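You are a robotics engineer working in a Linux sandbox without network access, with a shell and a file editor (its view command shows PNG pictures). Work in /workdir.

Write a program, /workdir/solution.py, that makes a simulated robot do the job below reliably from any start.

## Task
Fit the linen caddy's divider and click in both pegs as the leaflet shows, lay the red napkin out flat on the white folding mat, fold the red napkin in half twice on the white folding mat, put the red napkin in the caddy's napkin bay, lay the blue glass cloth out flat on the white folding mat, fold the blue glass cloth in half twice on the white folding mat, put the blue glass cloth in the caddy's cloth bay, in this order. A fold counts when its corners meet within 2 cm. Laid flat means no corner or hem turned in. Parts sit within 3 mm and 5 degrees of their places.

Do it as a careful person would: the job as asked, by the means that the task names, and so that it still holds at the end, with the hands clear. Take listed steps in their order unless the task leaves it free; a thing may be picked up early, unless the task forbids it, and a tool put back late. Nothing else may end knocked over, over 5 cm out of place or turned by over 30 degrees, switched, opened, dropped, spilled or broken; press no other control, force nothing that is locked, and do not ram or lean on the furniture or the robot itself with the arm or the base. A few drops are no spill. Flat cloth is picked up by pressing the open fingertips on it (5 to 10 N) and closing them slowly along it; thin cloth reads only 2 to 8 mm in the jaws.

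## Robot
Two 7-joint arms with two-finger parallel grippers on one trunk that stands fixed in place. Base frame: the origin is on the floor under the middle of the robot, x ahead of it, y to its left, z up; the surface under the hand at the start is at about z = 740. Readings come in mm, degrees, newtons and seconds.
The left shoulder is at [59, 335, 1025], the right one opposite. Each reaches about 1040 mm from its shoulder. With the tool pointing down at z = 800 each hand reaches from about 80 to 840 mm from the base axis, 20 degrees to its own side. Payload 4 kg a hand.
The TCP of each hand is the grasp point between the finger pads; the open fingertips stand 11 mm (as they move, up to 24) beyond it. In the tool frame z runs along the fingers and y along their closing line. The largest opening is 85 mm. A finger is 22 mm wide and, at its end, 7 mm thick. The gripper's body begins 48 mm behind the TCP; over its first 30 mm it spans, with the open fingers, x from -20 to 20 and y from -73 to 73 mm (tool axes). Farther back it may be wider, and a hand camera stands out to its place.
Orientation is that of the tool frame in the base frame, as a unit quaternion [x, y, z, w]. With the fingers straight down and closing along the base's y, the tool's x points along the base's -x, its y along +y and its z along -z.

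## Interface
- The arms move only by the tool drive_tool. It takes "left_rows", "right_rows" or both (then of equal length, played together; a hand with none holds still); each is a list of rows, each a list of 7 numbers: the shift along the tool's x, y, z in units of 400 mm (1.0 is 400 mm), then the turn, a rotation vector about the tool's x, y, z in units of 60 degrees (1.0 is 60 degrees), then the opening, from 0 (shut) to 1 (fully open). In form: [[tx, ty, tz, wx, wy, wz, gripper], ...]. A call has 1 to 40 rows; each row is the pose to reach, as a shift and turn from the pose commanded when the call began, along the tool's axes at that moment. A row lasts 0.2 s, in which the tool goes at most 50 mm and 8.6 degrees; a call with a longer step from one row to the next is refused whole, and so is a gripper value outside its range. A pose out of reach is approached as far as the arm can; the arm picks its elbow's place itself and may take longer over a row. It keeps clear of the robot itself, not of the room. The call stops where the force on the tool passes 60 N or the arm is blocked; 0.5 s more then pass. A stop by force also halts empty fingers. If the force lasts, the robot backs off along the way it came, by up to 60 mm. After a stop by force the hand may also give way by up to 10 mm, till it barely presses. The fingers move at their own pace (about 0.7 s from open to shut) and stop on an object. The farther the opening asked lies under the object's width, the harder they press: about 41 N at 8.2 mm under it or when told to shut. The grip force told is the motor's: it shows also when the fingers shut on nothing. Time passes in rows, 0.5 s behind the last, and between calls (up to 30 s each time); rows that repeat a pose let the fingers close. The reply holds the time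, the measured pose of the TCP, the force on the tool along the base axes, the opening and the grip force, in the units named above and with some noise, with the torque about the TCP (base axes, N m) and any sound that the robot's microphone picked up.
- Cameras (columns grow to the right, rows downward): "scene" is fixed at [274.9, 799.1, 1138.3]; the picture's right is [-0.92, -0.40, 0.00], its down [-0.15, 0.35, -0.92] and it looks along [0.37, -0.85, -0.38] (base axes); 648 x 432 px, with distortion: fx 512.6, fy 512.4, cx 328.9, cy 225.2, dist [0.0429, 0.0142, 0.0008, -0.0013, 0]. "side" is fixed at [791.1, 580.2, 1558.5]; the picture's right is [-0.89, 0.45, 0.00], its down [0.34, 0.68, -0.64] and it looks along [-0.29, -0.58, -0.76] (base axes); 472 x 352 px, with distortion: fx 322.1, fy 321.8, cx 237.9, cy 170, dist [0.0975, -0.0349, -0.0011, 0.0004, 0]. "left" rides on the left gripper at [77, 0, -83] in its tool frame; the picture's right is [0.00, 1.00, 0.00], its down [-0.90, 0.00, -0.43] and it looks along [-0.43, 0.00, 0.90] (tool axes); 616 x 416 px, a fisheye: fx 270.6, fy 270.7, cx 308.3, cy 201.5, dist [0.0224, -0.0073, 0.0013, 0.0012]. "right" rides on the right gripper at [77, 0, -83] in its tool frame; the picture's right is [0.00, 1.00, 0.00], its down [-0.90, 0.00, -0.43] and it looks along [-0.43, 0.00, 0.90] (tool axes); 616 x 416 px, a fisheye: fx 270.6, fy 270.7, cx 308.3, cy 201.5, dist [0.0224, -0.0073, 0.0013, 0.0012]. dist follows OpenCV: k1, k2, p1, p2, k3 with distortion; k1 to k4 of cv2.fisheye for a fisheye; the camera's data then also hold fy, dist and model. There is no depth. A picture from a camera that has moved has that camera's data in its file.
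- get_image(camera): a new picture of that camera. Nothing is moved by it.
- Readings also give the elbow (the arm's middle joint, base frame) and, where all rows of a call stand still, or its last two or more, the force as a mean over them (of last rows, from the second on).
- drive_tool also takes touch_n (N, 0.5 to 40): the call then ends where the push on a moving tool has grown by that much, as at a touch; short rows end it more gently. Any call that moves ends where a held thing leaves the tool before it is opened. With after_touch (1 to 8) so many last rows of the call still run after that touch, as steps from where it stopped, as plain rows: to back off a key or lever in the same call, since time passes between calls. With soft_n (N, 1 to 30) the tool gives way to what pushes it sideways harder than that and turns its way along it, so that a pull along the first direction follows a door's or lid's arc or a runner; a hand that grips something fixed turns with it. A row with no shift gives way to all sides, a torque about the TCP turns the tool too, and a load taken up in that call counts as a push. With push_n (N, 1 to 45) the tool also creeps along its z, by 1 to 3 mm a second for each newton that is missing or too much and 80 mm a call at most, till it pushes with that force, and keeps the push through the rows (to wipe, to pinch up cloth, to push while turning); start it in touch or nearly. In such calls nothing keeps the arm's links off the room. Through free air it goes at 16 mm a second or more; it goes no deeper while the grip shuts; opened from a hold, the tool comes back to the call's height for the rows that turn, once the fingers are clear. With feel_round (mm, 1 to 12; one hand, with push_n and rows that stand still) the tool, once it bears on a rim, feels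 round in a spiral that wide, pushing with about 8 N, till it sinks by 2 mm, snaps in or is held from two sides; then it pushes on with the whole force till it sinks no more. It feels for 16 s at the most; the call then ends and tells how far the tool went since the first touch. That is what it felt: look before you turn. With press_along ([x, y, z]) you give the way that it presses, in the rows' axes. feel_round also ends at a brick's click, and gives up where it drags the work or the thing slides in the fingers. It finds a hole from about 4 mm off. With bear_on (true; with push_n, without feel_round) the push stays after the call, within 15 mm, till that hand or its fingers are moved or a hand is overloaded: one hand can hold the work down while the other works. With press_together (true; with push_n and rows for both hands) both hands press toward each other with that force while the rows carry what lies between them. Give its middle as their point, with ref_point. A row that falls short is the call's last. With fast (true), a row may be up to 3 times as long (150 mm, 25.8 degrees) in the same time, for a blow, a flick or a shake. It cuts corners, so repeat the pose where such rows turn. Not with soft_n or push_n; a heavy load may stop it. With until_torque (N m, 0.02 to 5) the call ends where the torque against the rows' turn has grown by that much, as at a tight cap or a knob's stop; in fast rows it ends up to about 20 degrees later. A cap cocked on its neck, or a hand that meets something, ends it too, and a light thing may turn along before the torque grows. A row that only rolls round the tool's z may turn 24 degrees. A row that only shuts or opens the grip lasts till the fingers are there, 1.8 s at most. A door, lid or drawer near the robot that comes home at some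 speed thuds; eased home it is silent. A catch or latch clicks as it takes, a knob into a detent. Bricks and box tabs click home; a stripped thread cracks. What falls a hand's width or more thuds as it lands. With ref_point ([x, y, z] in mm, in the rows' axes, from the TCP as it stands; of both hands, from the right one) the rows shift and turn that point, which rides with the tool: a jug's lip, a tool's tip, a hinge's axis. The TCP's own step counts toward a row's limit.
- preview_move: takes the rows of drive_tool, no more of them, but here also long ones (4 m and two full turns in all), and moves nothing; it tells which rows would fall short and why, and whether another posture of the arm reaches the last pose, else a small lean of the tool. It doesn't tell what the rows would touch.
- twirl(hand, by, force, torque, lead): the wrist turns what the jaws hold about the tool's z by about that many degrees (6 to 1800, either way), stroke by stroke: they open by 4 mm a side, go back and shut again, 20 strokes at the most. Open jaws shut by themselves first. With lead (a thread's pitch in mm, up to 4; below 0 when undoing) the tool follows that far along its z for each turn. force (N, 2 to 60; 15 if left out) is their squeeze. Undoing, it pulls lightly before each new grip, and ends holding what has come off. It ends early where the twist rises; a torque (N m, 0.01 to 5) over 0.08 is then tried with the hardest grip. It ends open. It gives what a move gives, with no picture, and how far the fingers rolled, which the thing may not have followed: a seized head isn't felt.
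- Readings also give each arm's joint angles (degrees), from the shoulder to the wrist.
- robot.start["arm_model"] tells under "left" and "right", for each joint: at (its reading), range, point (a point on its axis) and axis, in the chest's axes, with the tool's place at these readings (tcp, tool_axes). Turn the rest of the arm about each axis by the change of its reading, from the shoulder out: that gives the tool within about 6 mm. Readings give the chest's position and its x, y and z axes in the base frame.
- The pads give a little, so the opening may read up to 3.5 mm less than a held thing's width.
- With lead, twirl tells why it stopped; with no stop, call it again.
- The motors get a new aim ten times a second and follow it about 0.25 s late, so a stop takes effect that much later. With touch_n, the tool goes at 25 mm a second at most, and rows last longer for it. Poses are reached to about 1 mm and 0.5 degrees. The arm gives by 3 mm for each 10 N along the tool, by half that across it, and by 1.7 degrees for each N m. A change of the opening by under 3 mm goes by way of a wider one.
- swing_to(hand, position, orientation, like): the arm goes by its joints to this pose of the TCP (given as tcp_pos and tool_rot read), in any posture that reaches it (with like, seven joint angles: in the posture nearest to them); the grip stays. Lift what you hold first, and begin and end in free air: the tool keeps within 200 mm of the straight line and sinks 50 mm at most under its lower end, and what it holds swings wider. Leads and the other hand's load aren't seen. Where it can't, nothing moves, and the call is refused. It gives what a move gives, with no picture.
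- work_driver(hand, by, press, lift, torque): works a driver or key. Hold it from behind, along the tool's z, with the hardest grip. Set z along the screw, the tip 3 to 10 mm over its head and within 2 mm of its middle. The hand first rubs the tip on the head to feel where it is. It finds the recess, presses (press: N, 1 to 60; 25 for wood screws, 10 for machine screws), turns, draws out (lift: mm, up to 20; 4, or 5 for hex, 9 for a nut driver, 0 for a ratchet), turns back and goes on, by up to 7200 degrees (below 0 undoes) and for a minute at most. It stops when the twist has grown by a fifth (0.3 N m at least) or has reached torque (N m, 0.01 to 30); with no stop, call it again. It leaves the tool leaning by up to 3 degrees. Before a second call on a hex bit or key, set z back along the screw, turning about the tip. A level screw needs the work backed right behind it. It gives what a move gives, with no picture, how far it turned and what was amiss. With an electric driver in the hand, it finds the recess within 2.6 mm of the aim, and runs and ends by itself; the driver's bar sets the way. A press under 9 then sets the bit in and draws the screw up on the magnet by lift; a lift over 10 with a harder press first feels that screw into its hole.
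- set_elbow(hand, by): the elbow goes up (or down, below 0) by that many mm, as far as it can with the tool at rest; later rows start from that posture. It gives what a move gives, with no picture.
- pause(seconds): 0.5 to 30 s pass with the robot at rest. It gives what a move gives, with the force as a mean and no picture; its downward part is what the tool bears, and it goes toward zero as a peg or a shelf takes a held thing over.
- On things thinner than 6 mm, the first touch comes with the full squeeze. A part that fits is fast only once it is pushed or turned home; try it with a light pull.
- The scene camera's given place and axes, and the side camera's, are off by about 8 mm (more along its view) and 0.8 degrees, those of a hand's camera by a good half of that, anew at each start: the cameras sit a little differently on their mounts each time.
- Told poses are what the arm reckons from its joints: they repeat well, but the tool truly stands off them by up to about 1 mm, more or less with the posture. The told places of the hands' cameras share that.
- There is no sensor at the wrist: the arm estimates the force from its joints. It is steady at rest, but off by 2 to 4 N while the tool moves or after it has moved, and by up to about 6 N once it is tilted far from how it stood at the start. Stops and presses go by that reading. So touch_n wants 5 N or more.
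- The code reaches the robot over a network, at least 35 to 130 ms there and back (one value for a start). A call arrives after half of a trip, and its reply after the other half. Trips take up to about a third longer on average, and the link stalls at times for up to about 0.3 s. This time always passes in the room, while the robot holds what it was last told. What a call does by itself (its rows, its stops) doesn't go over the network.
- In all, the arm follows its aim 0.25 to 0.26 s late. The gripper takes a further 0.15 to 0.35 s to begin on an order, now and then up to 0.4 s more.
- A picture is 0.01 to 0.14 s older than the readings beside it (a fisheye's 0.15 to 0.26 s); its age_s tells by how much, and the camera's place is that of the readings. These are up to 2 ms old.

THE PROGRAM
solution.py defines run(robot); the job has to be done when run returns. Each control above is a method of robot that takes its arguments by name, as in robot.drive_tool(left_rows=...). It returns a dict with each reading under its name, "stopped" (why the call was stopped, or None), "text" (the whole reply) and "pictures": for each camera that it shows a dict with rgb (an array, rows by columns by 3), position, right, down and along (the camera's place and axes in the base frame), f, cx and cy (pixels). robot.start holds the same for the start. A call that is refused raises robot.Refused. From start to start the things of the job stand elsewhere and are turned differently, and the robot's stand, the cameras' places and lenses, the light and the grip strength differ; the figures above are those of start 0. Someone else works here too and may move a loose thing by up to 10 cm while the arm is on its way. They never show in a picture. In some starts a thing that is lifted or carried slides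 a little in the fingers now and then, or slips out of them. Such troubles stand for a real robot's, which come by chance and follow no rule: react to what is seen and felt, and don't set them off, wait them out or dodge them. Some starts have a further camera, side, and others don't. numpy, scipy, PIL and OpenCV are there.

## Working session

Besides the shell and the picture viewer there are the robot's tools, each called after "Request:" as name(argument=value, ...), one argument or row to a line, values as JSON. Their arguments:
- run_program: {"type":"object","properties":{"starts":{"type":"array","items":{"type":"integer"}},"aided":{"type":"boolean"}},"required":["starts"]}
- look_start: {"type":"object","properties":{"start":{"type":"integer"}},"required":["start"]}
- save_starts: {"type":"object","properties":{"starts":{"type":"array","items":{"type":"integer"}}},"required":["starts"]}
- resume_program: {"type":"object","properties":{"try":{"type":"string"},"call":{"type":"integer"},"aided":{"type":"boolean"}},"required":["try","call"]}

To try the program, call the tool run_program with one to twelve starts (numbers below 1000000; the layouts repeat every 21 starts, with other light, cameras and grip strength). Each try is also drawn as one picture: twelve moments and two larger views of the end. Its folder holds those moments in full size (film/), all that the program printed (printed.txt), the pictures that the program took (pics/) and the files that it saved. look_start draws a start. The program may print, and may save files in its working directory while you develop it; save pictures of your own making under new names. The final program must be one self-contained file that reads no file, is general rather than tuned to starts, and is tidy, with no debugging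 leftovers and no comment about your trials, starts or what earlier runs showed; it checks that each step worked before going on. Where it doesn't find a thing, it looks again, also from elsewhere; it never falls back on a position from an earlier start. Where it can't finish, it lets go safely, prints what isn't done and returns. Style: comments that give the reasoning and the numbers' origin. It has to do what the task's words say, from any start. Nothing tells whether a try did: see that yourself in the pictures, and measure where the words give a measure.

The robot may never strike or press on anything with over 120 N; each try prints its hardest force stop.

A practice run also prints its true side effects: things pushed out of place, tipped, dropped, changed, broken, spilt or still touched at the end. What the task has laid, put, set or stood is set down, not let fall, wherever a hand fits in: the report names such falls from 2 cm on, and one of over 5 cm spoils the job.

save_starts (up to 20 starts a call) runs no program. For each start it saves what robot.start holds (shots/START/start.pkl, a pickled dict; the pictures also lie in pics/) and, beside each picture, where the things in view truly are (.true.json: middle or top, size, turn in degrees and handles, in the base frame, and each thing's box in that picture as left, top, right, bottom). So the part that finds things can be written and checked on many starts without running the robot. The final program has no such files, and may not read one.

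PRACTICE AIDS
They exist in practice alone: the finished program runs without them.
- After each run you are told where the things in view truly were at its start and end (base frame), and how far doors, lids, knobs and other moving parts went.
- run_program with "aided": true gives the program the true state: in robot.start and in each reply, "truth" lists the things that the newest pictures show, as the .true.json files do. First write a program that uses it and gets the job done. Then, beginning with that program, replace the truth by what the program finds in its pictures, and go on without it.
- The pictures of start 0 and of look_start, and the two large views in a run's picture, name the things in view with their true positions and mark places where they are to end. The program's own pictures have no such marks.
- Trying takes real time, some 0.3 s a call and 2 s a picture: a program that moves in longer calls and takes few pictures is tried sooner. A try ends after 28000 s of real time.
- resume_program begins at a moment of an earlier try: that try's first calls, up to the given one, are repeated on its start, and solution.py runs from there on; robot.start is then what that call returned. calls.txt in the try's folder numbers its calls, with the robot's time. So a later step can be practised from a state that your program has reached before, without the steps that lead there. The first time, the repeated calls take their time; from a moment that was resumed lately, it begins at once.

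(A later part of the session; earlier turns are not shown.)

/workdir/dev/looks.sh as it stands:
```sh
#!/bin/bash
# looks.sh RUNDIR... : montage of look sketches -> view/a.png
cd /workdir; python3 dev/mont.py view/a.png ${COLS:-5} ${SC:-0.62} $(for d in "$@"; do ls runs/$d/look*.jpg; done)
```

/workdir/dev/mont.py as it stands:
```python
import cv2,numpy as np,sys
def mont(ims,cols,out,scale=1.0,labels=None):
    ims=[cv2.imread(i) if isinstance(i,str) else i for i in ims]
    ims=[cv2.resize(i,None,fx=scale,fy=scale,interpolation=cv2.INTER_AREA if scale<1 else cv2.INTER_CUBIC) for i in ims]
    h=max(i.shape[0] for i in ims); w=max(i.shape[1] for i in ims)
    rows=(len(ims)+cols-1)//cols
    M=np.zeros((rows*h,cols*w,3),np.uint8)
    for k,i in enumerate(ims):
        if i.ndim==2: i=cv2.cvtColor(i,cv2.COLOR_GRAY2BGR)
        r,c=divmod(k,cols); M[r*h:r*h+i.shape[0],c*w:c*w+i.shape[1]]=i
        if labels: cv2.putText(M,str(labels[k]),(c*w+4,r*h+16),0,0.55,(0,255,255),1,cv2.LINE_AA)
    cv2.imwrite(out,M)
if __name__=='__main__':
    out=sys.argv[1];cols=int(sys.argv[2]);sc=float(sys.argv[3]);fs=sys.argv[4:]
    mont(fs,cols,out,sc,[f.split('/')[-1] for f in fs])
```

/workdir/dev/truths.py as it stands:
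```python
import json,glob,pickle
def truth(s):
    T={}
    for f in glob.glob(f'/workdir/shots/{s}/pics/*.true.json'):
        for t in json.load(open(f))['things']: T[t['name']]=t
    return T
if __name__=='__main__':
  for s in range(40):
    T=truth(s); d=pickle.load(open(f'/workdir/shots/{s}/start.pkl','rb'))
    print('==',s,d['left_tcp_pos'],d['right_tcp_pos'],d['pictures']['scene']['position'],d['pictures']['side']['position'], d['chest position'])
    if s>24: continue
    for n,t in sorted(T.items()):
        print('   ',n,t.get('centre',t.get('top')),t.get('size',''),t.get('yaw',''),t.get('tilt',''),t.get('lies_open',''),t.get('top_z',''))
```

View /workdir/view/a.png

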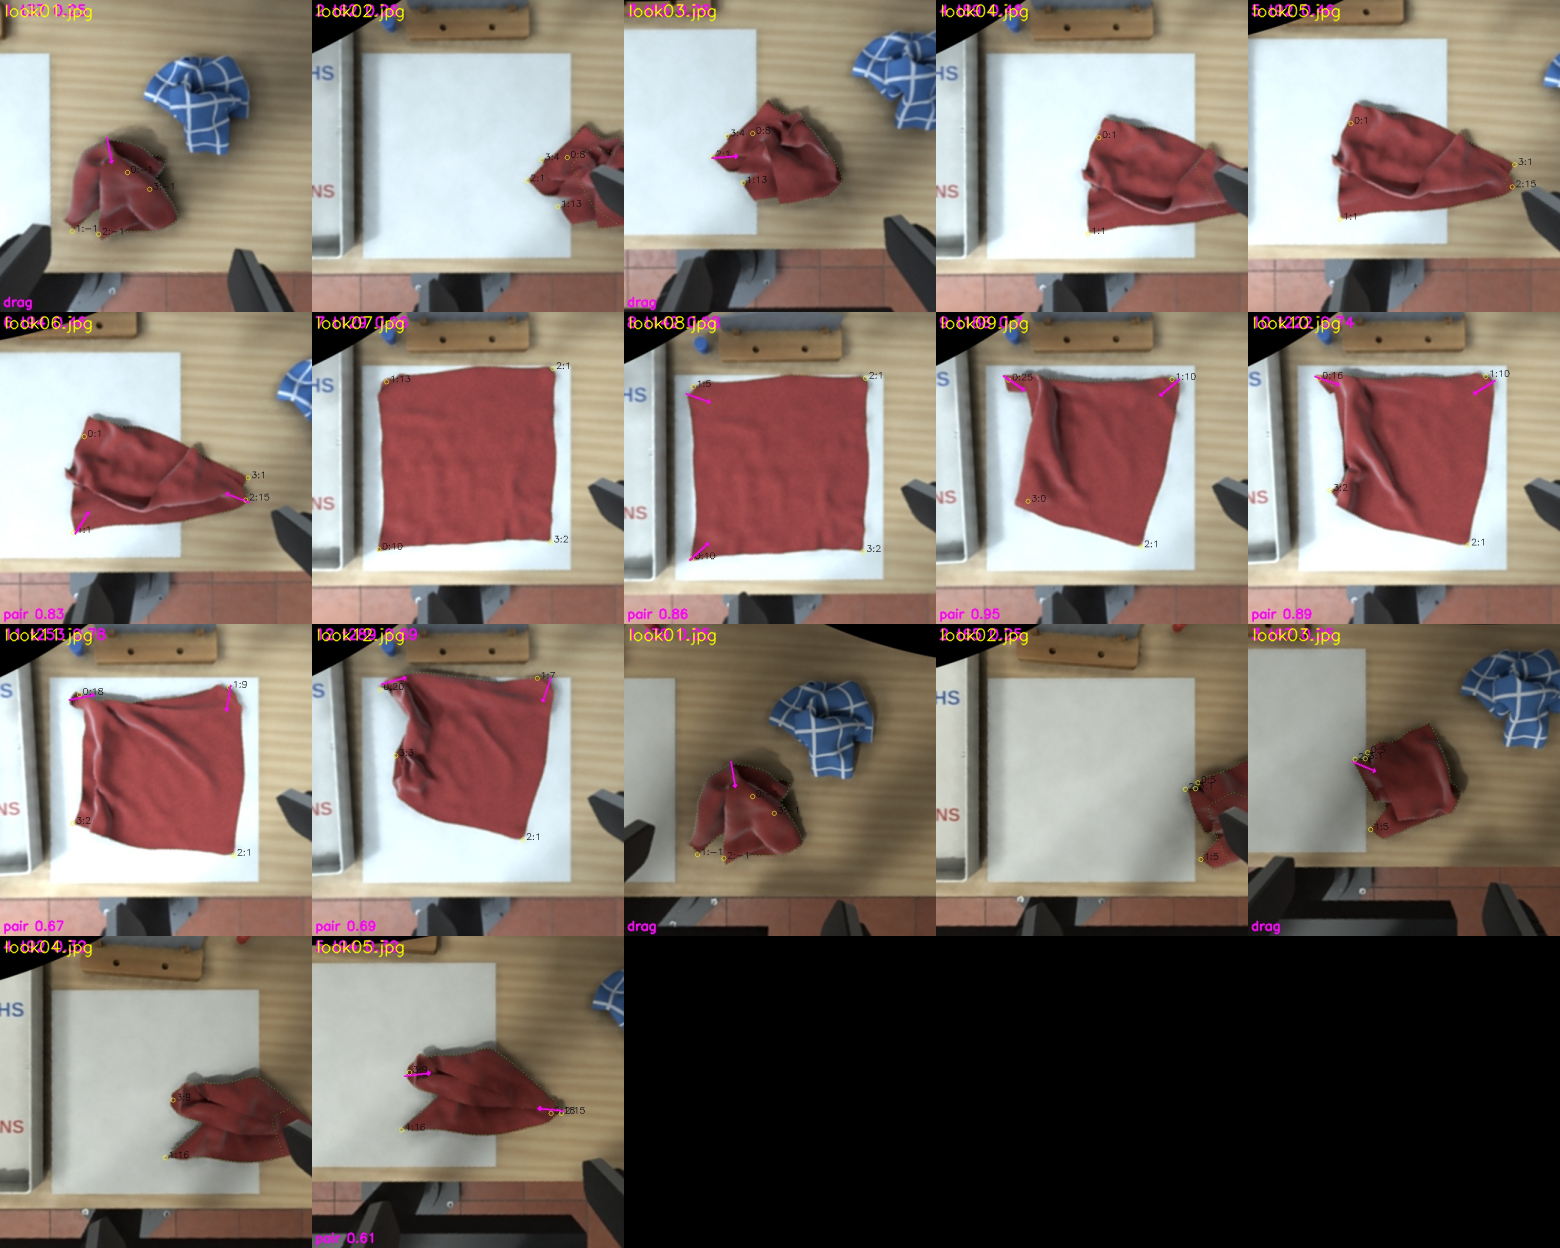

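```bash
cd /workdir; for s in 23 24; do echo == $s; cut -c1-250 runs/033_start$s/log.txt | grep -v '^mount\|^sockets\|^mat'; done; COLS=5 SC=0.6 dev/looks.sh 033_start23 033_start24
```

```text
== 23
/workdir/runs/033_start23
empty {'left': 0.0, 'right': 0.0}
LOOK 1 blue area 0.22 box [174.  150.5] whole True
  TRUTH  t=40 [[23, -424, 1], [62, -487, -1], [144, -477, -1], [79, -403, -1]] open 0.23 top 79 d [74, 82, 98, 59, 132, 85]
 MOVE drag [0.07] [(3, 77)]
  pinched {'r': (1.3, 0, 6)} None  r:c3[-2, 43, -6]
Laying out the blue cloth: stopped in row 18 (right hand): the held thing left the tool; the commanded pose is now the measured one.
LOOK 2 blue None
  TRUTH  t=66 [[4, 74, 2], [83, 48, 3], [-82, -140, 1], [-51, -74, 1]] open 0.36 top 39 d [83, 251, 72, 159, 231, 182]
LOOK 3 blue area 0.23 box [229.5 113. ] whole False
  TRUTH  t=68 [[4, 74, 2], [83, 48, 3], [-82, -140, 1], [-51, -74, 1]] open 0.36 top 39 d [83, 251, 72, 159, 231, 182]
LOOK 4 blue area 0.36 box [302.9 142.5] whole True
  TRUTH  t=71 [[4, 74, 2], [83, 48, 3], [-82, -140, 1], [-51, -74, 1]] open 0.36 top 39 d [83, 251, 72, 159, 231, 182]
 MOVE pair 0.54 [0.8, 0.66] [(1, 3), (2, 88)]
  PREVIEW {'stopped': None, 'text': 'every row is in reach', 'every row is in reach': ''}
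  pinched {'l': (3.5, 0, 6), 'r': (3.5, -4, 8)} None  l:c1[-11, -2, 8] r:c2[-59, -32, -6]
 253:0.0 263:1.1 272:2.3 282:4.8  TRUTH hanging span 275 t=88 [[-11, 88, 104], [0, 151, 325], [4, -123, 266], [17, -133, 186]] open 0.13 top 344 d [230, 281, 81, 238, 267, 317]
  lays [(0, 27.0), (180, 44.0)] flip to -1.0
  TRUTH down  l:c1[-11, -1, 8] r:c2[-29, -47, -21] t=96 [[-90, 91, 7], [113, 144, 16], [61, -122, 12], [20, -134, 5]] open 0.56 top 32 d [210, 272, 43, 251, 262, 294]
   q  {'l': [21, 62, -4, 55, 4, 71, 21], 'r': [0, 68, -10, 49, -12, 82, 43]}
LOOK 5 blue area 0.65 box [250.2 304.5] whole True
  TRUTH  t=103 [[-90, 91, 7], [132, 157, 1], [59, -114, 4], [20, -134, 5]] open 0.63 top 32 d [232, 281, 43, 251, 254, 312]
 MOVE pair 0.95 [0.95, 0.95] [(1, 14), (0, 2)]
  PREVIEW {'stopped': None, 'text': 'every row is in reach', 'every row is in reach': ''}
  pinched {'l': (5.1, 4, 6), 'r': (3.2, -12, 7)} None  l:c1[-10, -2, 5] r:c0[-5, 0, -1]
 214:0.0 223:1.7 230:5.0  TRUTH hanging span 222 t=135 [[-1, -104, 333], [-2, 105, 334], [67, 41, 74], [8, -104, 43]] open 0.07 top 342 d [210, 276, 160, 290, 305, 359]
  lays [(0, 6.0), (180, 29.0)] flip to 1.0
  TRUTH down  l:c1[-12, -1, 6] r:c0[-10, 1, 0] t=142 [[145, -106, 12], [148, 104, 16], [-68, 77, 12], [-151, -95, 1]] open 0.8 top 24 d [211, 218, 192, 297, 282, 360]
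   q  {'l': [21, 67, 23, 50, -43, 81, -132], 'r': [-4, 64, -16, 60, -16, 67, -134]}
LOOK 6 blue area 0.85 box [252.3 311.2] whole True
  TRUTH  t=154 [[152, -116, 13], [170, 108, 10], [-68, 78, 13], [-150, -94, 1]] open 0.81 top 21 d [225, 240, 191, 304, 294, 379]
 MOVE pair 0.95 [0.95, 0.95] [(3, 1), (0, 4)]
  PREVIEW {'stopped': None, 'text': 'every row is in reach', 'every row is in reach': ''}
  pinched {'l': (1.9, 0, 7), 'r': (2.6, 4, 7)} None  l:c3[0, 0, -1] r:c0[3, 0, 0]
 273:0.0 283:1.3 291:4.1  TRUTH hanging span 284 t=172 [[0, -146, 318], [-13, -126, 67], [-26, 152, 77], [-1, 146, 323]] open 0.06 top 344 d [252, 279, 247, 293, 384, 374]
  lays [(0, 28.0), (180, 43.0)] flip to 1.0
  TRUTH down  l:c3[-1, 0, 0] r:c0[5, 0, -1] t=179 [[114, -147, 9], [-128, -137, 19], [-130, 161, 4], [119, 139, 7]] open 0.96 top 24 d [243, 299, 250, 287, 394, 371]
   q  {'l': [23, 60, -4, 59, 9, 67, 16], 'r': [0, 68, -10, 49, -12, 82, -137]}
LOOK 7 blue area 1.01 box [321.5 278.6] whole True
  TRUTH  t=195 [[130, -155, 1], [-128, -137, 18], [-127, 161, 4], [127, 135, 11]] open 0.97 top 18 d [260, 299, 256, 291, 408, 374]
  flat? gaps [ 1.4  2.  12.4  0.9] waves [ 8.2 11.5  6.7 17.5] short [  1.6  -9.2   6.2 -10. ] local [[-135, -140], [137, -149], [148, 147], [-124, 161]]
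 STROKE [148.5 147.3] 12.425008159191627
LOOK 8 blue area 1.02 box [320.  280.7] whole True
  TRUTH  t=207 [[130, -155, 1], [-128, -137, 18], [-127, 161, 4], [137, 140, 20]] open 0.99 top 20 d [260, 299, 266, 296, 408, 384]
  flat? gaps [1.1 2.6 8.8 1.3] waves [ 8.1 10.6  5.5 15. ] short [  2.9  -9.2   4.9 -13.3] local [[-135, -140], [138, -149], [152, 149], [-124, 160]]
CHECKPOINT end t 207.4 real 749 cpu 9
== 24
/workdir/runs/033_start24
empty {'left': 0.0, 'right': 0.0}
LOOK 1 blue area 0.22 box [174.6 150.2] whole True
  TRUTH  t=41 [[25, -425, 1], [65, -488, -1], [147, -478, -1], [81, -404, -1]] open 0.23 top 79 d [74, 82, 99, 59, 133, 85]
 MOVE drag [0.06] [(3, 76)]
  pinched {'r': (1.2, 0, 6)} None  r:c3[-5, 42, -6]
Laying out the blue cloth: stopped in row 18 (right hand): the held thing left the tool; the commanded pose is now the measured one.
LOOK 2 blue None
  TRUTH  t=62 [[52, -74, 9], [135, -111, 1], [65, 54, 5], [12, -20, 2]] open 0.23 top 72 d [91, 180, 91, 67, 129, 153]
LOOK 3 blue area 0.13 box [ 97.3 152.6] whole False
  TRUTH  t=65 [[52, -74, 9], [135, -111, 1], [65, 54, 5], [12, -20, 2]] open 0.23 top 72 d [91, 180, 91, 67, 129, 153]
LOOK 4 blue area 0.24 box [138.  219.9] whole True
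  TRUTH  t=69 [[52, -74, 9], [135, -111, 1], [65, 54, 5], [12, -20, 2]] open 0.23 top 72 d [91, 180, 91, 67, 129, 153]
 MOVE pair 0.19 [0.46, 0.39] [(3, 44), (1, 11)]
  PREVIEW {'stopped': None, 'text': 'every row is in reach', 'every row is in reach': ''}
  pinched {'l': (6.0, 0, 8), 'r': (2.4, 0, 7)} None  l:c3[-38, -4, 6] r:c1[2, -1, 0]
 165:0.0 175:0.2 185:0.3 195:0.8 205:0.2 215:-0.6 225:1.0 236:0.6 245:1.3 255:0.3 265:0.3 275:1.0 285:1.2 294:1.3 305:0.6 314:2.3 324:4.0  TRUTH hanging span 317 t=96 [[-20, -43, 139], [0, -158, 321], [-15, 78, 207], [-41, 171, 305]] open 0.22 top 34
  lays [(0, 14.0), (180, 44.0)] flip to 1.0
  TRUTH down  l:c3[33, -27, 6] r:c1[-2, 1, -2] t=102 [[-90, -68, 1], [89, -174, 7], [-35, 59, 1], [56, 146, 36]] open 0.46 top 36 d [208, 265, 131, 262, 139, 323]
   q  {'l': [31, 68, 28, 50, -30, 94, -139], 'r': [12, 58, 22, 75, -37, 77, -114]}
LOOK 5 blue area 0.53 box [362.4 205.2] whole True
  TRUTH  t=118 [[-90, -67, 1], [94, -172, 10], [-35, 59, 1], [54, 174, 1]] open 0.51 top 24 d [212, 266, 146, 282, 138, 349]
 MOVE pair 0.65 [0.8, 0.95] [(3, 4), (0, 1)]
  PREVIEW {'stopped': None, 'text': 'every row is in reach', 'every row is in reach': ''}
  pinched {'l': (2.4, 12, 7), 'r': (2.0, 0, 7)} None  l:c3[2, -8, -3] r:c0[0, 0, -1]
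 246:0.0 256:-0.6 265:1.2 275:3.7  TRUTH hanging span 268 t=135 [[1, -135, 322], [-5, -119, 89], [12, 157, 79], [-4, 133, 311]] open 0.07 top 336 d [233, 277, 233, 269, 380, 336]
  lays [(0, 1.0), (180, 48.0)] flip to 1.0
  TRUTH down  l:c3[-1, -7, -8] r:c0[-1, 0, 0] t=141 [[121, -133, 10], [-109, -120, 13], [-128, 160, 1], [111, 128, 7]] open 0.96 top 24 d [231, 281, 242, 262, 386, 332]
   q  {'l': [21, 71, 21, 43, -34, 96, -136], 'r': [17, 62, 27, 67, -43, 82, -117]}
LOOK 6 blue area 1.02 box [316.8 281. ] whole True
  TRUTH  t=153 [[136, -143, 13], [-109, -120, 13], [-127, 160, 1], [117, 135, 18]] open 0.97 top 18 d [247, 281, 246, 279, 402, 342]
  flat? gaps [13.3  1.7 23.4  1. ] waves [14.9  8.3 16.1 17.5] short [  4.7 -10.1  -3.9  -8.7] local [[-133, -140], [140, -147], [143, 160], [-129, 159]]
 STROKE [-133.2 -139.4] 13.256685889784764
 STROKE [143.4 159.4] 23.356111416203404
LOOK 7 blue area 1.04 box [315.4 285. ] whole True
  TRUTH  t=174 [[136, -143, 13], [-127, -136, 18], [-127, 160, 1], [145, 156, 16]] open 0.99 top 18 d [264, 297, 273, 300, 402, 400]
  flat? gaps [1.6 1.7 1.9 0.5] waves [ 9.2 10.3 10.1  9.6] short [  1.9 -12.5  -2.8 -14.2] local [[-136, -142], [140, -147], [149, 159], [-128, 159]]
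CHECKPOINT end t 174.2 real 559 cpu 9
```

View /workdir/view/a.png

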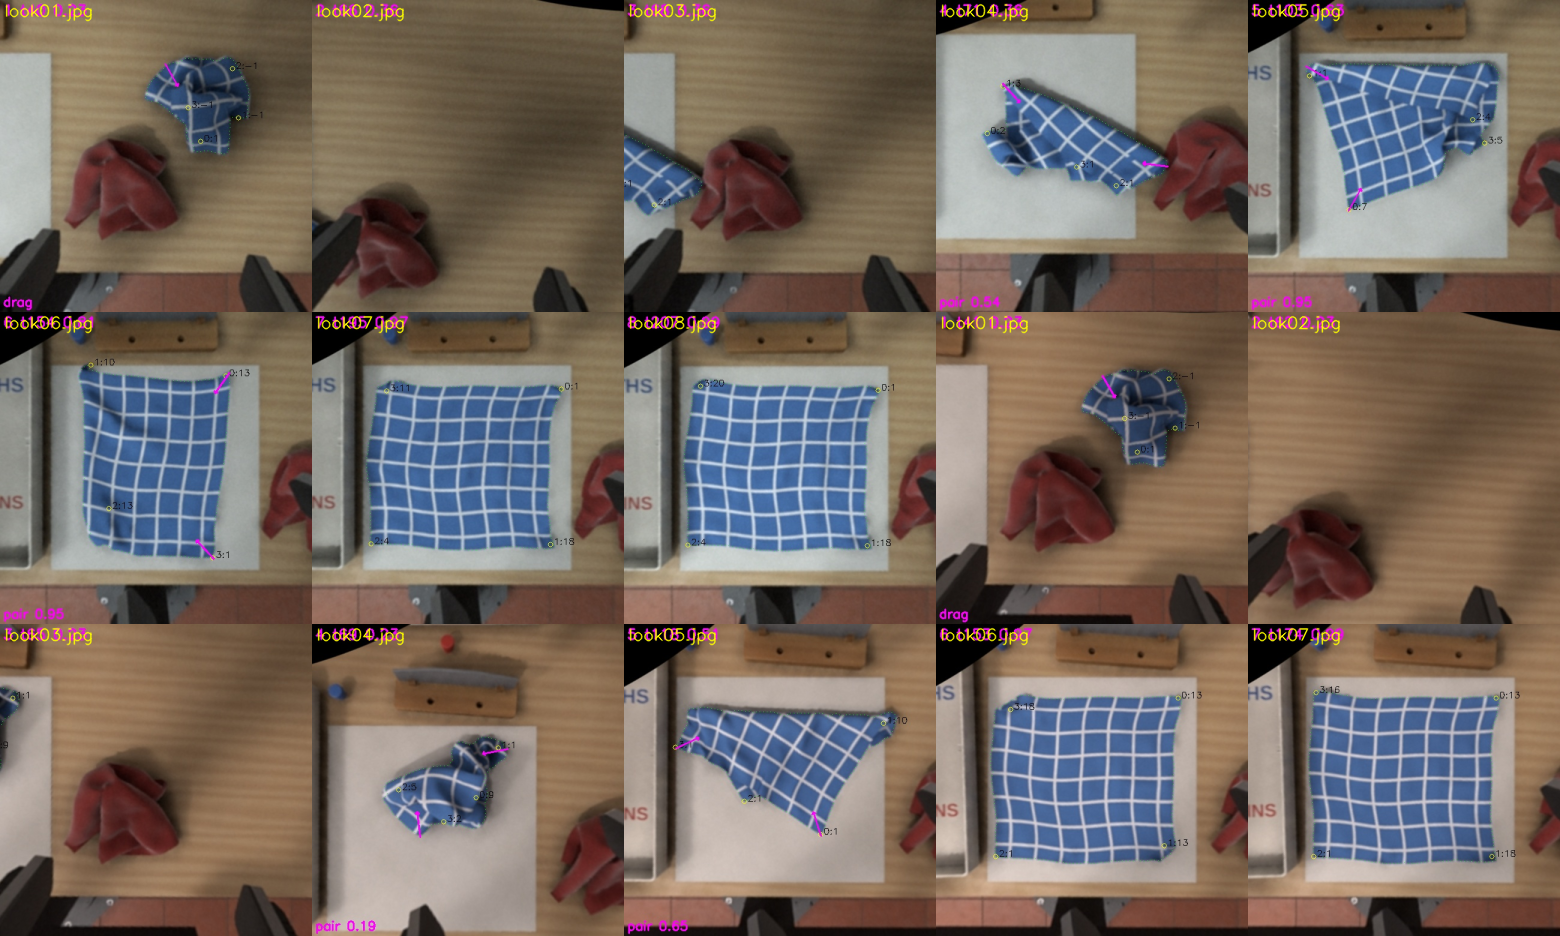

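```bash
cd /workdir; ls src_v1; sed -n '/^def hem_grips/,$p' src_v1/8*.py; cat dev/e27.py; grep -n "carry\|stow" dev/e1[5-9].py dev/e2[0-2].py | cut -c1-220 | head -20
```

```text
10_geometry.py
20_motion.py
30_eyes.py
40_find.py
50_bench.py
60_parts.py
70_outline.py
75_hands.py
80_cloth.py
def hem_grips(one, other, shares, layers):
    """Pinches at shares of the hem that runs counter-clockwise from one corner to the other."""
    return [Grip(one + share * (other - one), np.cross(UP, unit(other - one)), HEM[0] + 5 * (layers // 2), HEM[1])
            for share in shares]


def flaws(outline, size):
    """By how many mm the outline falls short of a flat rectangle: at each corner, along each side, in each length."""
    corners, gaps = outline.quadrangle()
    ends = [int(length(outline.rim - corner).argmin()) for corner in corners]
    waves = np.array([outline.waviness(ends[k - 1], ends[k]) for k in range(4)])
    sides = length(corners - np.roll(corners, 1, 0))
    wanted = min((np.tile(size, 2), np.tile(size[::-1], 2)), key=lambda wanted: np.abs(wanted - sides).sum())
    return corners, gaps, waves, wanted - sides


def corner_odds(outline, trail):
    """The outline's vertices with the chance that each is a corner of the cloth.

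    A crease meets a hem at 90 degrees or more, so a sharper vertex is a corner unless a pinch made
    it. What trails last behind the hands hung lowest, and that is always a corner."""
    vertices, odds = outline.vertices(), []
    for vertex in vertices:
        chance = np.interp(vertex.angle, (95, 115, 150), (0.85, 0.35, 0.05))
        if trail is None:
            chance *= 0.6
        else:
            heads, way = trail
            if vertex.point @ way < (outline.rim @ way).min() + 12:
                chance = max(chance, np.interp(vertex.angle, (110, 150), (0.95, 0.5)))
            for head, was in heads:
                if length((vertex.point - head)[:2]) < 50:
                    chance = was * np.interp(vertex.angle, (110, 150), (1, 0.5))
        odds.append(chance)
    return vertices, odds


def spreading_moves(outline, size, trail, rng):
    """Ways to take the cloth with both hands, as (promise, grips, their odds of being corners, size as it hangs)."""
    moves = []
    if outline.area > 0.8 * size.prod():
        corners, gaps, waves, short = flaws(outline, size)
        for k in range(4):
            # The cleanest hem goes on top, and the rest falls open below it.
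            blemish = gaps[k - 1] + gaps[k] + waves[k] + max(short[k], 0)
            moves.append((1.6 - blemish / 60, hem_grips(corners[k - 1], corners[k], 40), (0.9, 0.9),
                          size if abs(length(corners[k] - corners[k - 1]) + short[k] - size[0]) < 1 else size[::-1]))
    vertices, odds = corner_odds(outline, trail)
    for (a, p), (b, q) in itertools.combinations(zip(vertices, odds), 2):
        apart = length(a.point - b.point)
        if apart < 140:
            continue
        match = np.interp(min(np.abs(apart + 6 - size)), (12, 35), (1, 0))
        straight = min(outline.waviness(a.index, b.index), outline.waviness(b.index, a.index)) < 14
        # Two neighbouring corners end the search; one corner and any other point bring its neighbour to light.
        neighbours = 0 if apart > size.max() + 15 else 0.55 + 0.3 * match + 0.15 * straight
        both = max(p * q, 0.5 * match * max(p, q))
        promise = both * neighbours + 0.3 * max(p, q) * (1 - both * neighbours)
        moves.append((promise, [Grip(v.point, v.inward, *CORNER) for v in (a, b)], (p, q), size))
        if match > 0.7 and straight and max(a.angle, b.angle) < 115 and min(a.angle, b.angle) > 65:
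            first, last = (a, b) if outline.waviness(a.index, b.index) < 14 else (b, a)
            moves.append((promise + 0.05, hem_grips(first.point, last.point, 35), (p, q),
                          size if np.abs(apart + 6 - size).argmin() == 0 else size[::-1]))
    # A little chance keeps a move that fails from being chosen for ever.
    return sorted(moves, key=lambda move: -move[0] * rng.uniform(0.9, 1.1))


def is_flat(bench, outline, size):
    """Flat, square to the mat, and with room on the mat for a finger outside each hem."""
    if outline.area < 0.9 * size.prod():
        return False
    corners, gaps, waves, short = flaws(outline, size)
    local = (corners - bench.mat) @ bench.mat_axes
    print('  flat? gaps', gaps, 'waves', waves, 'short', short, 'local', local[:, :2].round().tolist())  #DEV
    return (gaps.max() < 11 and waves.max() < 12 and short.max() < 14 and np.all(np.abs(local[:, :2]) < MAT_HALF - 6)
            and abs(wrap(bearing(local[1] - local[0]), 90)) < 10)


def drag_by_a_corner(bench, outline, trail, rng):
    """Take the likeliest corner that a hand reaches, and drag the cloth over the mat by it."""
    options = []
    for vertex, chance in zip(*corner_odds(outline, trail)):
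        for hand, veer in itertools.product(HANDS, (0, -30, 30)):
            grip = Grip(vertex.point, turn(UP, veer) @ vertex.inward, 40, 2)
            cost, poses = plan(bench, {hand: [pinch_station(bench, grip)]})
            options.append((cost + 0.1 * abs(veer) + 10 * (hand == 'left') - 40 * chance * rng.uniform(0.8, 1.2),
                            hand, grip, poses[hand][0], chance))
    if not options:
        raise Setback('the cloth shows no corner')
    _, hand, grip, pose, chance = min(options, key=lambda option: option[0])
    mark(bench, 'drag', [grip], [chance])  #DEV
    pinch(bench, {hand: grip}, {hand: pose})
    head, way = drag(bench, hand)
    return [(head, chance)], way


def spread_once(bench, outline, size, trail, rng):
    """The most promising move that the arms can make. Returns where the hands let go, and their way."""
    if length((outline.middle - bench.mat)[:2]) < 200:
        for promise, grips, odds, hanging in spreading_moves(outline, size, trail, rng)[:8]:
            for veers in [(0, 0)] + [(a, b) for a in (25, -25) for b in (25, -25)] * (grips[0].outside < 3):
                veered = [grip._replace(inward=turn(UP, veer) @ grip.inward) for grip, veer in zip(grips, veers)]
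                cost, taken, poses = pair_plan(bench, veered)
                if cost < 45:
                    mark(bench, 'pair %.2f cost %.0f' % (promise, cost), veered, odds)  #DEV
                    heads, _ = spread(bench, taken, poses, hanging)
                    return list(zip(heads, odds if taken['left'] is veered[0] else odds[::-1])), -bench.mat_axes[:, 0]
    return drag_by_a_corner(bench, outline, trail, rng)


def lay_flat(bench, colour, around):
    size, trail, rng = CLOTH_SIDES[colour], None, np.random.default_rng(len(bench.eyes.album['left']) + int(bench.bot.state['time_s']))
    for _ in range(ROUNDS):
        outline = see_cloth(bench, colour, around)
        if is_flat(bench, outline, size):
            return outline
        try:
            trail, around = spread_once(bench, outline, size, trail, rng), bench.mat
        except Setback as trouble:
            print('Laying out the %s cloth: %s.' % (colour, trouble))
            put_down(bench)
            trail, around = None, outline.middle
    raise Setback("the %s cloth won't lie flat" % colour)


# ---------------------------------------------------------------- folding

def fold(bench, outline, ways, layers):
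    """Lay one hem on the opposite one, along whichever of the ways the arms reach best.

    The first fold takes both hands. For the second the hem is half as long, and one hand carries it."""
    bot = bench.bot
    corners, options = outline.quadrangle()[0], []
    for k in range(4):
        shares = (0.17, 0.83) if layers == 1 else (0.5,)
        grips = hem_grips(corners[k - 1], corners[k], shares, layers)
        goals = hem_grips(corners[k - 3], corners[k - 2], shares[::-1], layers)
        way = grips[0].inward
        if max(way @ wanted for wanted in ways) < 0.8:
            continue
        courses = []
        for grip, goal in zip(grips, goals):
            # What stands up in the jaws reaches ahead again when stroked down, and the stroke adds 3 mm.
            held = grip.width - grip.outside
            start, end = at(grip.edge + held * way, MAT_TOP), at(goal.edge + (held + 3) * goal.inward, MAT_TOP + 6 + 2 * layers)
            # The arc stays a tenth inside the half circle about the crease, so the lower layer isn't lifted.
            arc = [Station([start + (end - start) * s + 0.45 * length(end - start) * np.sin(np.pi * s) ** 0.8 * UP],
                           turn(UP, s * wrap(bearing(-goal.inward) - bearing(way))) @ way, 19 * s - 4, 0.15, 0)
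                   for s in np.arange(1, 8) / 8]
            courses.append([pinch_station(bench, grip)] + arc + [release_station(end, -goal.inward)])
        rims = [np.abs((grip.edge - (grip.outside + 2) * way - bench.mat) @ bench.mat_axes)[:2] - MAT_HALF for grip in grips]
        for hands in [HANDS[:1], HANDS[1:]] if len(grips) == 1 else [HANDS[::1 if grips[0].edge[1] > grips[1].edge[1] else -1]]:
            cost, poses = plan(bench, dict(zip(hands, courses)))
            options.append((cost + 20 * max(np.max(rims), 0), dict(zip(hands, grips)), poses, way))
    print('  fold options', [(np.round(o[0]).item(), round(bearing(o[3])), list(o[1])) for o in options])  #DEV
    cost, grips, poses, way = min(options, key=lambda option: option[0])
    if poses is None:
        raise Setback('the arms would meet')
    pinch(bench, grips, {h: poses[h][0] for h in grips})
    cloth_probe(bench, 'pinched')  #DEV
    bot.go({h: poses[h][1:] for h in grips}, step=25, rest=1)
    cloth_probe(bench, 'over')  #DEV
    release(bench, {h: way for h in grips})
    return way


def stow(bench, colour, outline, way):
    """Take the packet by its open edge, which lies along `way`, and lay it into its bay."""
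    bot, caddy = bench.bot, bench.caddy
    corners = outline.quadrangle()[0]
    k = max(range(4), key=lambda k: (corners[k - 1] + corners[k]) @ way)
    cost, grips, poses = pair_plan(bench, hem_grips(corners[k - 1], corners[k], (0.19, 0.81), 4))
    if poses is None:
        raise Setback('the arms would meet')
    pinch(bench, grips, poses)
    line = bot.tips('left') - bot.tips('right')
    way = -caddy.x if caddy.x[0] > 0 else caddy.x
    end = length(corners[k] - corners[k - 3]) / 2 - (grips['left'].width - grips['left'].outside) - 2
    courses = {}
    for hand, side in zip(HANDS, (1, -1)):
        middle = caddy.bay(colour) + side * length(line[:2]) / 2 * np.cross(way, UP)
        courses[hand] = [Station([middle + ahead * way + rise * UP], way, 15, 0.2, 0) for ahead, rise in (
            (-45, 185), (-50, 120), (0, 88), (end - 4, 40))] + [release_station(middle + end * way + 11 * UP, way)]
    poses = planned(bench, courses, {h: facing_of(bot, h, way) for h in HANDS})
    bot.go({h: [(bot.place(h) + 15 * grips[h].inward + 50 * UP, None, None)] for h in HANDS}, step=25)
    bot.go({h: bot.route(h, poses[h][0], 950) for h in HANDS}, step=25, rest=2)
    cloth_probe(bench, 'above bay')  #DEV
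    bot.go({h: poses[h][1:] for h in HANDS}, step=15, rest=1)
    cloth_probe(bench, 'down')  #DEV
    release(bench, {h: way for h in HANDS})


def do_cloth(bench, colour):
    x, y, _ = bench.mat_axes.T
    bench.colour = colour  #DEV
    outline = lay_flat(bench, colour, bench.on_mat(0, -350))
    checkpoint(bench, 'flat')  #DEV
    fold(bench, outline, (y, -y), 1)
    outline = see_cloth(bench, colour, bench.mat)
    checkpoint(bench, 'once')  #DEV
    way = fold(bench, outline, (x, -x), 2)
    outline = see_cloth(bench, colour, outline.middle)
    checkpoint(bench, 'twice')  #DEV
    stow(bench, colour, outline, way)
    see_cloth(bench, colour, bench.caddy.bay(colour))
ROUNDS = 8
def pinch2(bench, grips, poses, force=8, share=0.0):
    bot = bench.bot
    bot.travel({h: (poses[h][0] + 35 * UP, poses[h][1], grip.width) for h, grip in grips.items()})
    bot.go({h: [(poses[h][0] + rise * UP, poses[h][1], None) for rise in (14, 5)] for h in grips}, step=30, rest=1)
    shares = np.r_[0, 0, np.linspace(0, 1, 12), 1]
    bot.drive({h: [(bot.place(h) + (grip.width / 2 * s * share + 0.3 * (k % 2)) * grip.inward, bot.axes(h), grip.width * (1 - s))
                    for k, s in enumerate(shares)] for h, grip in grips.items()}, push_n=force)
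    print('  pinched', {h[0]: (bot.opening(h), round(float(length(yaw_and_lean(bot.axes(h))[1]))), round(bot.force(h)[2].item())) for h in grips}, bot.state['stopped'])

def mid_fold(bench, outline, way, inset, width, end, turnby=0, force=8):
    bot = bench.bot
    c = outline.quadrangle()[0]
    mids = (c + np.roll(c, 1, 0)) / 2
    k = int(np.argmin([abs(unit(mids[k] - mids[k + 2]) @ way) for k in (0, 1)]))
    a, b = mids[k], mids[k + 2]
    hang = length(mids[k + 1] - mids[k - 1]) / 2 - width / 2
    u = unit(b - a); w = np.cross(UP, u); w = w * np.sign(w @ way)
    pts = [a + inset * u, b - inset * u]
    span = length(pts[0] - pts[1]); mid = (a + b) / 2
    opts = []
    for order in (pts, pts[::-1]):
        courses, grips = {}, {}
        for h, p in zip(HANDS, order):
            grips[h] = Grip(p - width / 2 * w, w, width, 0)
            R = turn(UP, turnby); w2 = R @ w; off = R @ (p - mid)
            courses[h] = [Station([at(p, MAT_TOP)], w, 0, 4, width), Station([at(p, MAT_TOP + hang * 0.6)], w, 0, 0.3, 0), Station([at(p, MAT_TOP + hang + 30)], w, 0, 0.1, 0)] + [
                Station([at(end + off - back * w2, MAT_TOP + rise)], w2, 5, 0.1, 0) for back, rise in ((190, hang + 30), (180, hang + 5), (100, hang - 35), (40, 40))] + [release_station(at(end + off, MAT_TOP + 7), w2)]
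        away = {h: (1 if np.cross(w, p - mid)[2] > 0 else -1,) for h, p in zip(HANDS, order)}
        cost, poses = plan(bench, courses, away)
        opts.append((cost, grips, poses, w2))
    print('costs', [o[0] for o in opts])
    cost, grips, poses, w2 = min(opts, key=lambda o: o[0])
    pinch2(bench, grips, {h: poses[h][0] for h in HANDS}, force); cloth_probe(bench, 'pinched'); joints(bench)
    bot.go({h: poses[h][1:3] for h in HANDS}, step=25, rest=1); bot.picture('scene'); cloth_probe(bench, 'hanging')
    bot.go({h: poses[h][3:] for h in HANDS}, step=25, rest=1); bot.picture('scene'); cloth_probe(bench, 'down'); joints(bench)
    release(bench, {h: w2 for h in HANDS})
    return w2

def run(robot):
    bench=restored(robot,'029_start2'); bot=bench.bot; bench.colour=colour='red'; bot.picture('right')
    x,y,_=bench.mat_axes.T
    o=see_cloth(bench,colour,bench.mat)
    mid_fold(bench,o,-x,35,40,bench.on_mat(-55,0)); o=see_cloth(bench,colour,bench.mat); checkpoint(bench,'once')
    mid_fold(bench,o,y,28,50,bench.on_mat(0,70),force=10); o=see_cloth(bench,colour,bench.mat); checkpoint(bench,'twice')
dev/e15.py:8:    carry_over(b,{'right':cs[0]-S*ex-35*ey,'left':cs[3]+S*ex-35*ey},95,751,{h:18 for h in HANDS})
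```

```bash
cd /workdir; cat src/60_parts.py; cat dev/fake.py dev/t2.py
```

```text
# ---------------------------------------------------------------- divider

def locate_divider(bench):
    """The divider's pose from close by."""
    eyes = bench.eyes
    rough = find_divider(bench.overview, bench.on_mat(230, 0), 160)
    if rough is None:
        raise Setback('the divider is not to be seen')
    cam = eyes.view('right', rough[:3], 190, yaws=[rough[3] - 90], back=120, learn=True)
    pose = find_divider([cam], rough, 110)
    if pose is None:
        raise Setback('the divider is not where it was')
    return pose


def take_divider(bench, pose):
    """Grip the standing divider by the middle of its arch. Returns its pose in the tool frame."""
    bot, arm, caddy = bench.bot, bench.bot.arm['right'], bench.caddy

    def hand_at(middle, yaw, lean, pitch=0):
        # The fingers reach 20 mm down the plate, whose top is 25 mm above its middle.
        axes = turn(heading(yaw), -pitch) @ tool(yaw, lean)
        return middle + 5 * UP - TIP * axes[:, 2], axes

    def merit(lean, pitch):
        seat = caddy.middle + 25 * UP
        slack = min(arm.slack(*hand_at(middle + rise * UP, yaw, lean, p)) for rise in (0, 55)
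                    for middle, yaw, p in ((pose[:3], pose[3], pitch), (seat, bearing(caddy.y), 0)))
        return min(slack, 5) - 0.02 * abs(lean - 15) - 0.6 * pitch

    # Leaning along the plate is free. Pitching rocks the holder, so it is only for a far-off divider.
    lean, pitch = max(itertools.product(range(0, 46, 5), range(13)), key=lambda option: merit(*option))
    print('divider lean', lean, 'pitch', pitch)  #DEV
    place, axes = hand_at(pose[:3], pose[3], lean, pitch)
    bot.travel({'right': (place + 45 * UP, axes, 30)}, rest=2)
    found, score = fitted(DIVIDER_SHAPE, [bench.eyes.look('right')], 'grey', [pose], (3, 0, 0, 1, 0, 0))
    print('hover', found.round(1), round(score, 2))  #DEV
    if score < 0.25:
        raise Setback('the divider is not where it was')
    bot.go({'right': [(place, axes, 30)] * 2 + [(place, axes, 0)]}, step=25, rest=3)
    if not 2 < bot.opening('right') < 7:
        raise Setback('the fingers missed the divider')
    bot.move('right', place + 30 * UP, step=12)
    upright = hand_at(pose[:3], pose[3], lean)
    return upright[1].T @ (pose[:3] - upright[0]), upright[1].T @ pose_axes(pose)


def insert_divider(bench, hand, offset, turned):
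    """Lower the held divider into the slot; `offset` and `turned` are its pose in the tool frame."""
    bot = bench.bot

    def hand_at(height):
        caddy = bench.caddy
        axes = np.array([caddy.y, -caddy.x, UP]).T @ turned.T
        return caddy.middle + (25 + height) * UP - axes @ offset, axes

    # The rim is 36 mm over the floor; 18 mm more clear it even if the plate has turned in the fingers.
    place, axes = hand_at(54)
    bot.go({hand: [(at(bot.place(hand), place[2]), None, None), (place, axes, None)]}, step=35, rest=2)
    seen = find_caddy([bench.eyes.look(hand, learn=bench.caddy.middle)], bench.caddy.middle, 300)
    if seen:
        # This hand's own view is the better one across the slot, the view from above along it.
        shift = bench.caddy.local(seen.middle)
        print('slot shift', shift.round(1))  #DEV
        if abs(shift[1]) < 6:
            seen.middle -= 0.7 * shift[1] * seen.y
        bench.caddy = seen
    bot.move(hand, *hand_at(42), step=20, rest=1)
    seat = hand_at(0)[0]
    for _ in range(3):
        bot.move(hand, at(bot.place(hand), seat[2] - 4), step=5, touch_n=10)
        print('divider down to', (bot.place(hand) - seat).round(1))  #DEV
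        if bot.place(hand)[2] < seat[2] + 4:
            break
        bot.push(hand, 12, feel_round=4)
        print('divider felt to', (bot.place(hand) - seat).round(1), bot.state['stopped'])  #DEV
        if bot.place(hand)[2] < seat[2] + 4:
            break
    bot.move(hand, opening=25, rest=1)
    bot.move(hand, bot.place(hand) + 50 * UP)


def fit_divider(bench):
    bench.alone('left')
    bench.measure_caddy()
    bench.alone('right')
    pose = locate_divider(bench)
    along, behind = heading(pose[3]), heading(pose[3] - 90)
    bench.holder = [(pose[:3] - 17 * behind - 75 * along, pose[:3] - 17 * behind + 75 * along, 35, HOLDER_TOP),
                    (pose[:3] - 78 * along, pose[:3] + 78 * along, 12, HOLDER_TOP + 14)]
    insert_divider(bench, 'right', *take_divider(bench, pose))


# ---------------------------------------------------------------- pegs

PEG_SEAT = CADDY_RIM + 17.5  # height of the middle of a seated peg's cap


def peg_grip(bench, pose, socket, obstacles):
    """The hand, its pose on the peg's cap, and its axes at the socket with the peg upright."""
    axis = pose_axes(pose)[:, 2]
    cap, floor = pose[:3] + 11.5 * axis, bench.floor(pose[:3])
    # The fingers close across the peg's axis, so a turn about the closing line stands it up.
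    ways = [(yaw, 0) for yaw in range(0, 360, 15)] if pose[4] == 0 else [
        (bearing(-axis), pose[4]), (bearing(axis), -pose[4])]
    options = []
    for hand, arm in bench.bot.arm.items():
        def merit(place, yaw, lean):
            aside = abs(wrap(yaw - bearing(arm.outward(place))))
            slack = min(arm.slack(place + rise * UP, tool(yaw, lean)) for rise in (0, 55))
            return min(slack, 20) - 0.03 * aside - 0.05 * abs(lean - 15) - 0.3 * max(0, -lean - 30, lean - 40)

        ends = {}
        for (yaw, tilt), lean in itertools.product(ways, range(-45, 56, 5)):
            axes, last = tool(yaw, lean), lean - tilt
            if not -45 <= last <= 55:
                continue
            # The cap sits 10 mm up the pads, unless that would put a finger's corner into the table.
            tips = cap + 10.5 * axes[:, 2]
            place = at(tips, max(tips[2], floor + 2 + 11 * abs(axes[2, 0]))) - TIP * axes[:, 2]
            if last not in ends:
                ends[last] = max((merit(at(socket, PEG_SEAT) - 13 * tool(y, last)[:, 2], y, last), y) for y in range(0, 360, 20))
            score = merit(place, yaw, lean) + ends[last][0]
            options.append((score, hand, place, axes, tool(ends[last][1], last)))
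    options.sort(key=lambda option: -option[0])
    return max(options[:150], key=lambda o: o[0] + 3 * min(clearance(o[2], o[3], 38, obstacles), 6))[1:]


def locate_peg(bench, colour):
    """The peg's pose from close by, and the hand that looked."""
    centre = bench.on_mat(100, 50)
    pose = find_peg(bench.overview, colour, centre, 450, bench.caddy)
    searches = [('right', 200, -100), ('left', 250, 120), ('right', -50, -100), ('left', 30, 330)]
    while True:
        if pose is not None:
            hand = peg_grip(bench, pose, bench.caddy.socket(colour), [])[0]
            bench.alone(hand)
            way = bearing(bench.bot.arm[hand].outward(pose[:3]))
            pictures = [bench.eyes.view(hand, pose[:3], 190, yaws=way + side * np.array([35, 20, 50, 80]), back=70) for side in (1, -1)]
            pose = find_peg(pictures, colour, pose, 130, bench.caddy)
            if pose is not None:
                return pose
        if not searches:
            raise Setback('the %s peg is not to be seen' % colour)
        hand, x, y = searches.pop(0)
        bench.alone(hand)
        pose = find_peg([bench.eyes.view(hand, bench.on_mat(x, y), 300)], colour, bench.on_mat(x, y), 300, bench.caddy)


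def press_peg(bench, hand, cap):
    """Press a peg home and square with the shut fingertips. Returns the height of its top."""
    bot = bench.bot
    place, axes = bot.arm[hand].easy(at(cap, PEG_SEAT + 2.5), yaw_and_lean(bot.axes(hand))[0], TIP)
    # Of leaning fingertips only the lower edge touches.
    edge = TIP * axes[:, 2] - np.clip(axes[2, 0] / 0.1, -1, 1) * 11 * axes[:, 0]
    place = at(cap, PEG_SEAT + 2.5) - edge
    bot.go({hand: [(bot.place(hand) + 35 * UP, None, None), (place + 25 * UP, axes, 0), (place + 12 * UP, axes, 0)]}, rest=2)
    bot.move(hand, place - 8 * UP, step=4, touch_n=18)
    height = (bot.place(hand) + edge)[2]
    bot.move(hand, place + 30 * UP)
    return height


def fit_peg_home(bench, colour):
    bot = bench.bot
    bench.alone('left')
    bench.measure_caddy()
    pose = locate_peg(bench, colour)
    print('PEG', colour, pose.round(1))  #DEV
    socket = bench.caddy.socket(colour)
    hand, place, axes, last = peg_grip(bench, pose, socket, bench.obstacles())
    print(hand, 'pick', yaw_and_lean(axes), 'end', yaw_and_lean(last))  #DEV
    bench.alone(hand)
    offset = axes.T @ (pose[:3] + 11.5 * pose_axes(pose)[:, 2] - place)
    bot.travel({hand: (place + 45 * UP, axes, 38)})
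    bot.go({hand: [(place, axes, 38)] * 2 + [(place, axes, 0)]}, step=25, rest=3)
    if not 16 < bot.opening(hand) < 25:
        raise Setback('the fingers missed the %s peg' % colour)
    seat = at(socket, PEG_SEAT) - last @ offset
    # 45 mm over its seat the stem clears the divider and the other peg.
    bot.go({hand: [(at(place, seat[2] + 45), None, None), (seat + 45 * UP, last, None), (seat + 12 * UP, last, None)]},
           step=35, rest=2)
    probe(bench, colour, 'above')  #DEV
    reply = bot.push(hand, 20, feel_round=5)
    print('peg', (bot.place(hand) - seat).round(1), reply.get('heard'), reply['stopped'])  #DEV
    cap = bot.place(hand) + bot.axes(hand) @ offset
    bot.move(hand, opening=38, rest=1)
    probe(bench, colour, 'released')  #DEV
    print('pressed', press_peg(bench, hand, cap), bot.state.get('heard'))  #DEV
    probe(bench, colour, 'pressed')  #DEV
    bench.pegged.append(colour)
"""A kinematic stand-in for the robot: checks that the planning code runs, and the poses' slack."""
import sys,pickle; sys.path.insert(0,'/workdir/dev')
import numpy as np, lib
from lib import *
from truths import truth as true_things
print=lib.print=lib._print
VERB=[True]
class Api:
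    Refused=KeyError
    def __init__(s,start):
        s.start=pickle.load(open('/workdir/shots/%d/start.pkl'%start,'rb')); s.st=dict(s.start); s.worst=(1e9,1e9); s.bot=None
    def drive_tool(s,left_rows=None,right_rows=None,**k):
        P={}
        for h,rows in (('left',left_rows),('right',right_rows)):
            p,R=np.array(s.st[h+'_tcp_pos']),Rotation.from_quat(s.st[h+'_tool_rot']).as_matrix()
            if rows is None: P[h]=[(p,R)]*40; continue
            P[h]=[(p+R@np.array(r[:3])*400,R@Rotation.from_rotvec(np.radians(np.array(r[3:6])*60)).as_matrix()) for r in rows]
            s.st[h+'_tcp_pos']=P[h][-1][0].tolist(); s.st[h+'_tool_rot']=Rotation.from_matrix(P[h][-1][1]).as_quat().tolist(); s.st[h+'_opening']=max(rows[-1][6]*85,2)
        sl=min(s.bot.arm[h].slack(*q) for h in P for q in P[h]); g=min(s.bot.gap(a,b) for a,b in zip(P['left'],P['right']))
        if sl<-10 and VERB[0]:
            import traceback
            h,k=min(((h,k) for h in P for k in range(len(P[h]))),key=lambda a:s.bot.arm[a[0]].slack(*P[a[0]][a[1]]))
            y,l=yaw_and_lean(P[h][k][1]); print('   slack',round(sl),h,k,len(P[h]),P[h][k][0].round(),round(y),l[:2].round(),[f.name+':%d'%f.lineno for f in traceback.extract_stack()[-5:-2]],s.bot.arm[h].posture(*P[h][k]).round())
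        s.worst=(min(s.worst[0],sl),min(s.worst[1],g)); s.st['time_s']+=0.5+0.2*len(left_rows or right_rows)
        return dict(s.st,stopped=None)
def fake(start):
    api=Api(start); b=Bench(api); api.bot=b.bot; t=true_things(start)
    b.mat=np.array(t['white folding mat']['top']); b.mat_axes=np.eye(3)
    b.caddy=Caddy(b.mat+[-61,399.2,38],b.mat+[139,399.2,38]); h=b.mat+[207,0,0]
    b.holder=[(h-[0,75,0],h+[0,75,0],35,HOLDER_TOP)]; b.colour='red'
    home(b); return b,api
def home(b):
    api=b.bot.api
    for h,pose in (('left',b.bot.parked('left')),('right',b.bot.viewing('right',b.mat,330))):
        api.st[h+'_tcp_pos']=pose[0].tolist(); api.st[h+'_tool_rot']=Rotation.from_matrix(pose[1]).as_quat().tolist()
    b.bot.state.update(api.st); api.worst=(1e9,1e9)
def rect(b,x0,x1,y0,y1):
    c=[b.on_mat(*p,744) for p in ((x0,y0),(x1,y0),(x1,y1),(x0,y1))]
    return Outline(np.concatenate([np.linspace(c[k-1],c[k],100,endpoint=False) for k in range(4)]),True)
from fake import *
import time,glob
Api.preview_move=lambda s,**k:{}
Api.swing_to=lambda s,**k:dict(s.st,stopped=None)
lib.mark=lambda b,tag,g,o: print(' MOVE',tag,np.round(o,2))
lib.joints=lambda *a:None
def stretch(bench,longest): return SPAN
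lib.stretch=stretch
for start in map(int,sys.argv[1:]):
  for f,SPAN,trail in (('029_start5/look03',130,([],heading(130))),('029_start5/look04',272,None),('029_start2/look07',272,None),('029_start2/look01',272,None)):
    b,api=fake(start); d=pickle.load(open('/workdir/runs/%s.pkl'%f,'rb')); o=Outline(d['rim']-d['mat']+b.mat,True)
    t=time.time(); print(start,f,flatness(b,o,CLOTH_SIDES['red']) is not None)
    try: spread_once(b,o,CLOTH_SIDES['red'],trail,[])
    except Setback as e: print('SETBACK',e)
    print('   worst',np.round(api.worst),'cpu %.1f'%(time.time()-t))
```

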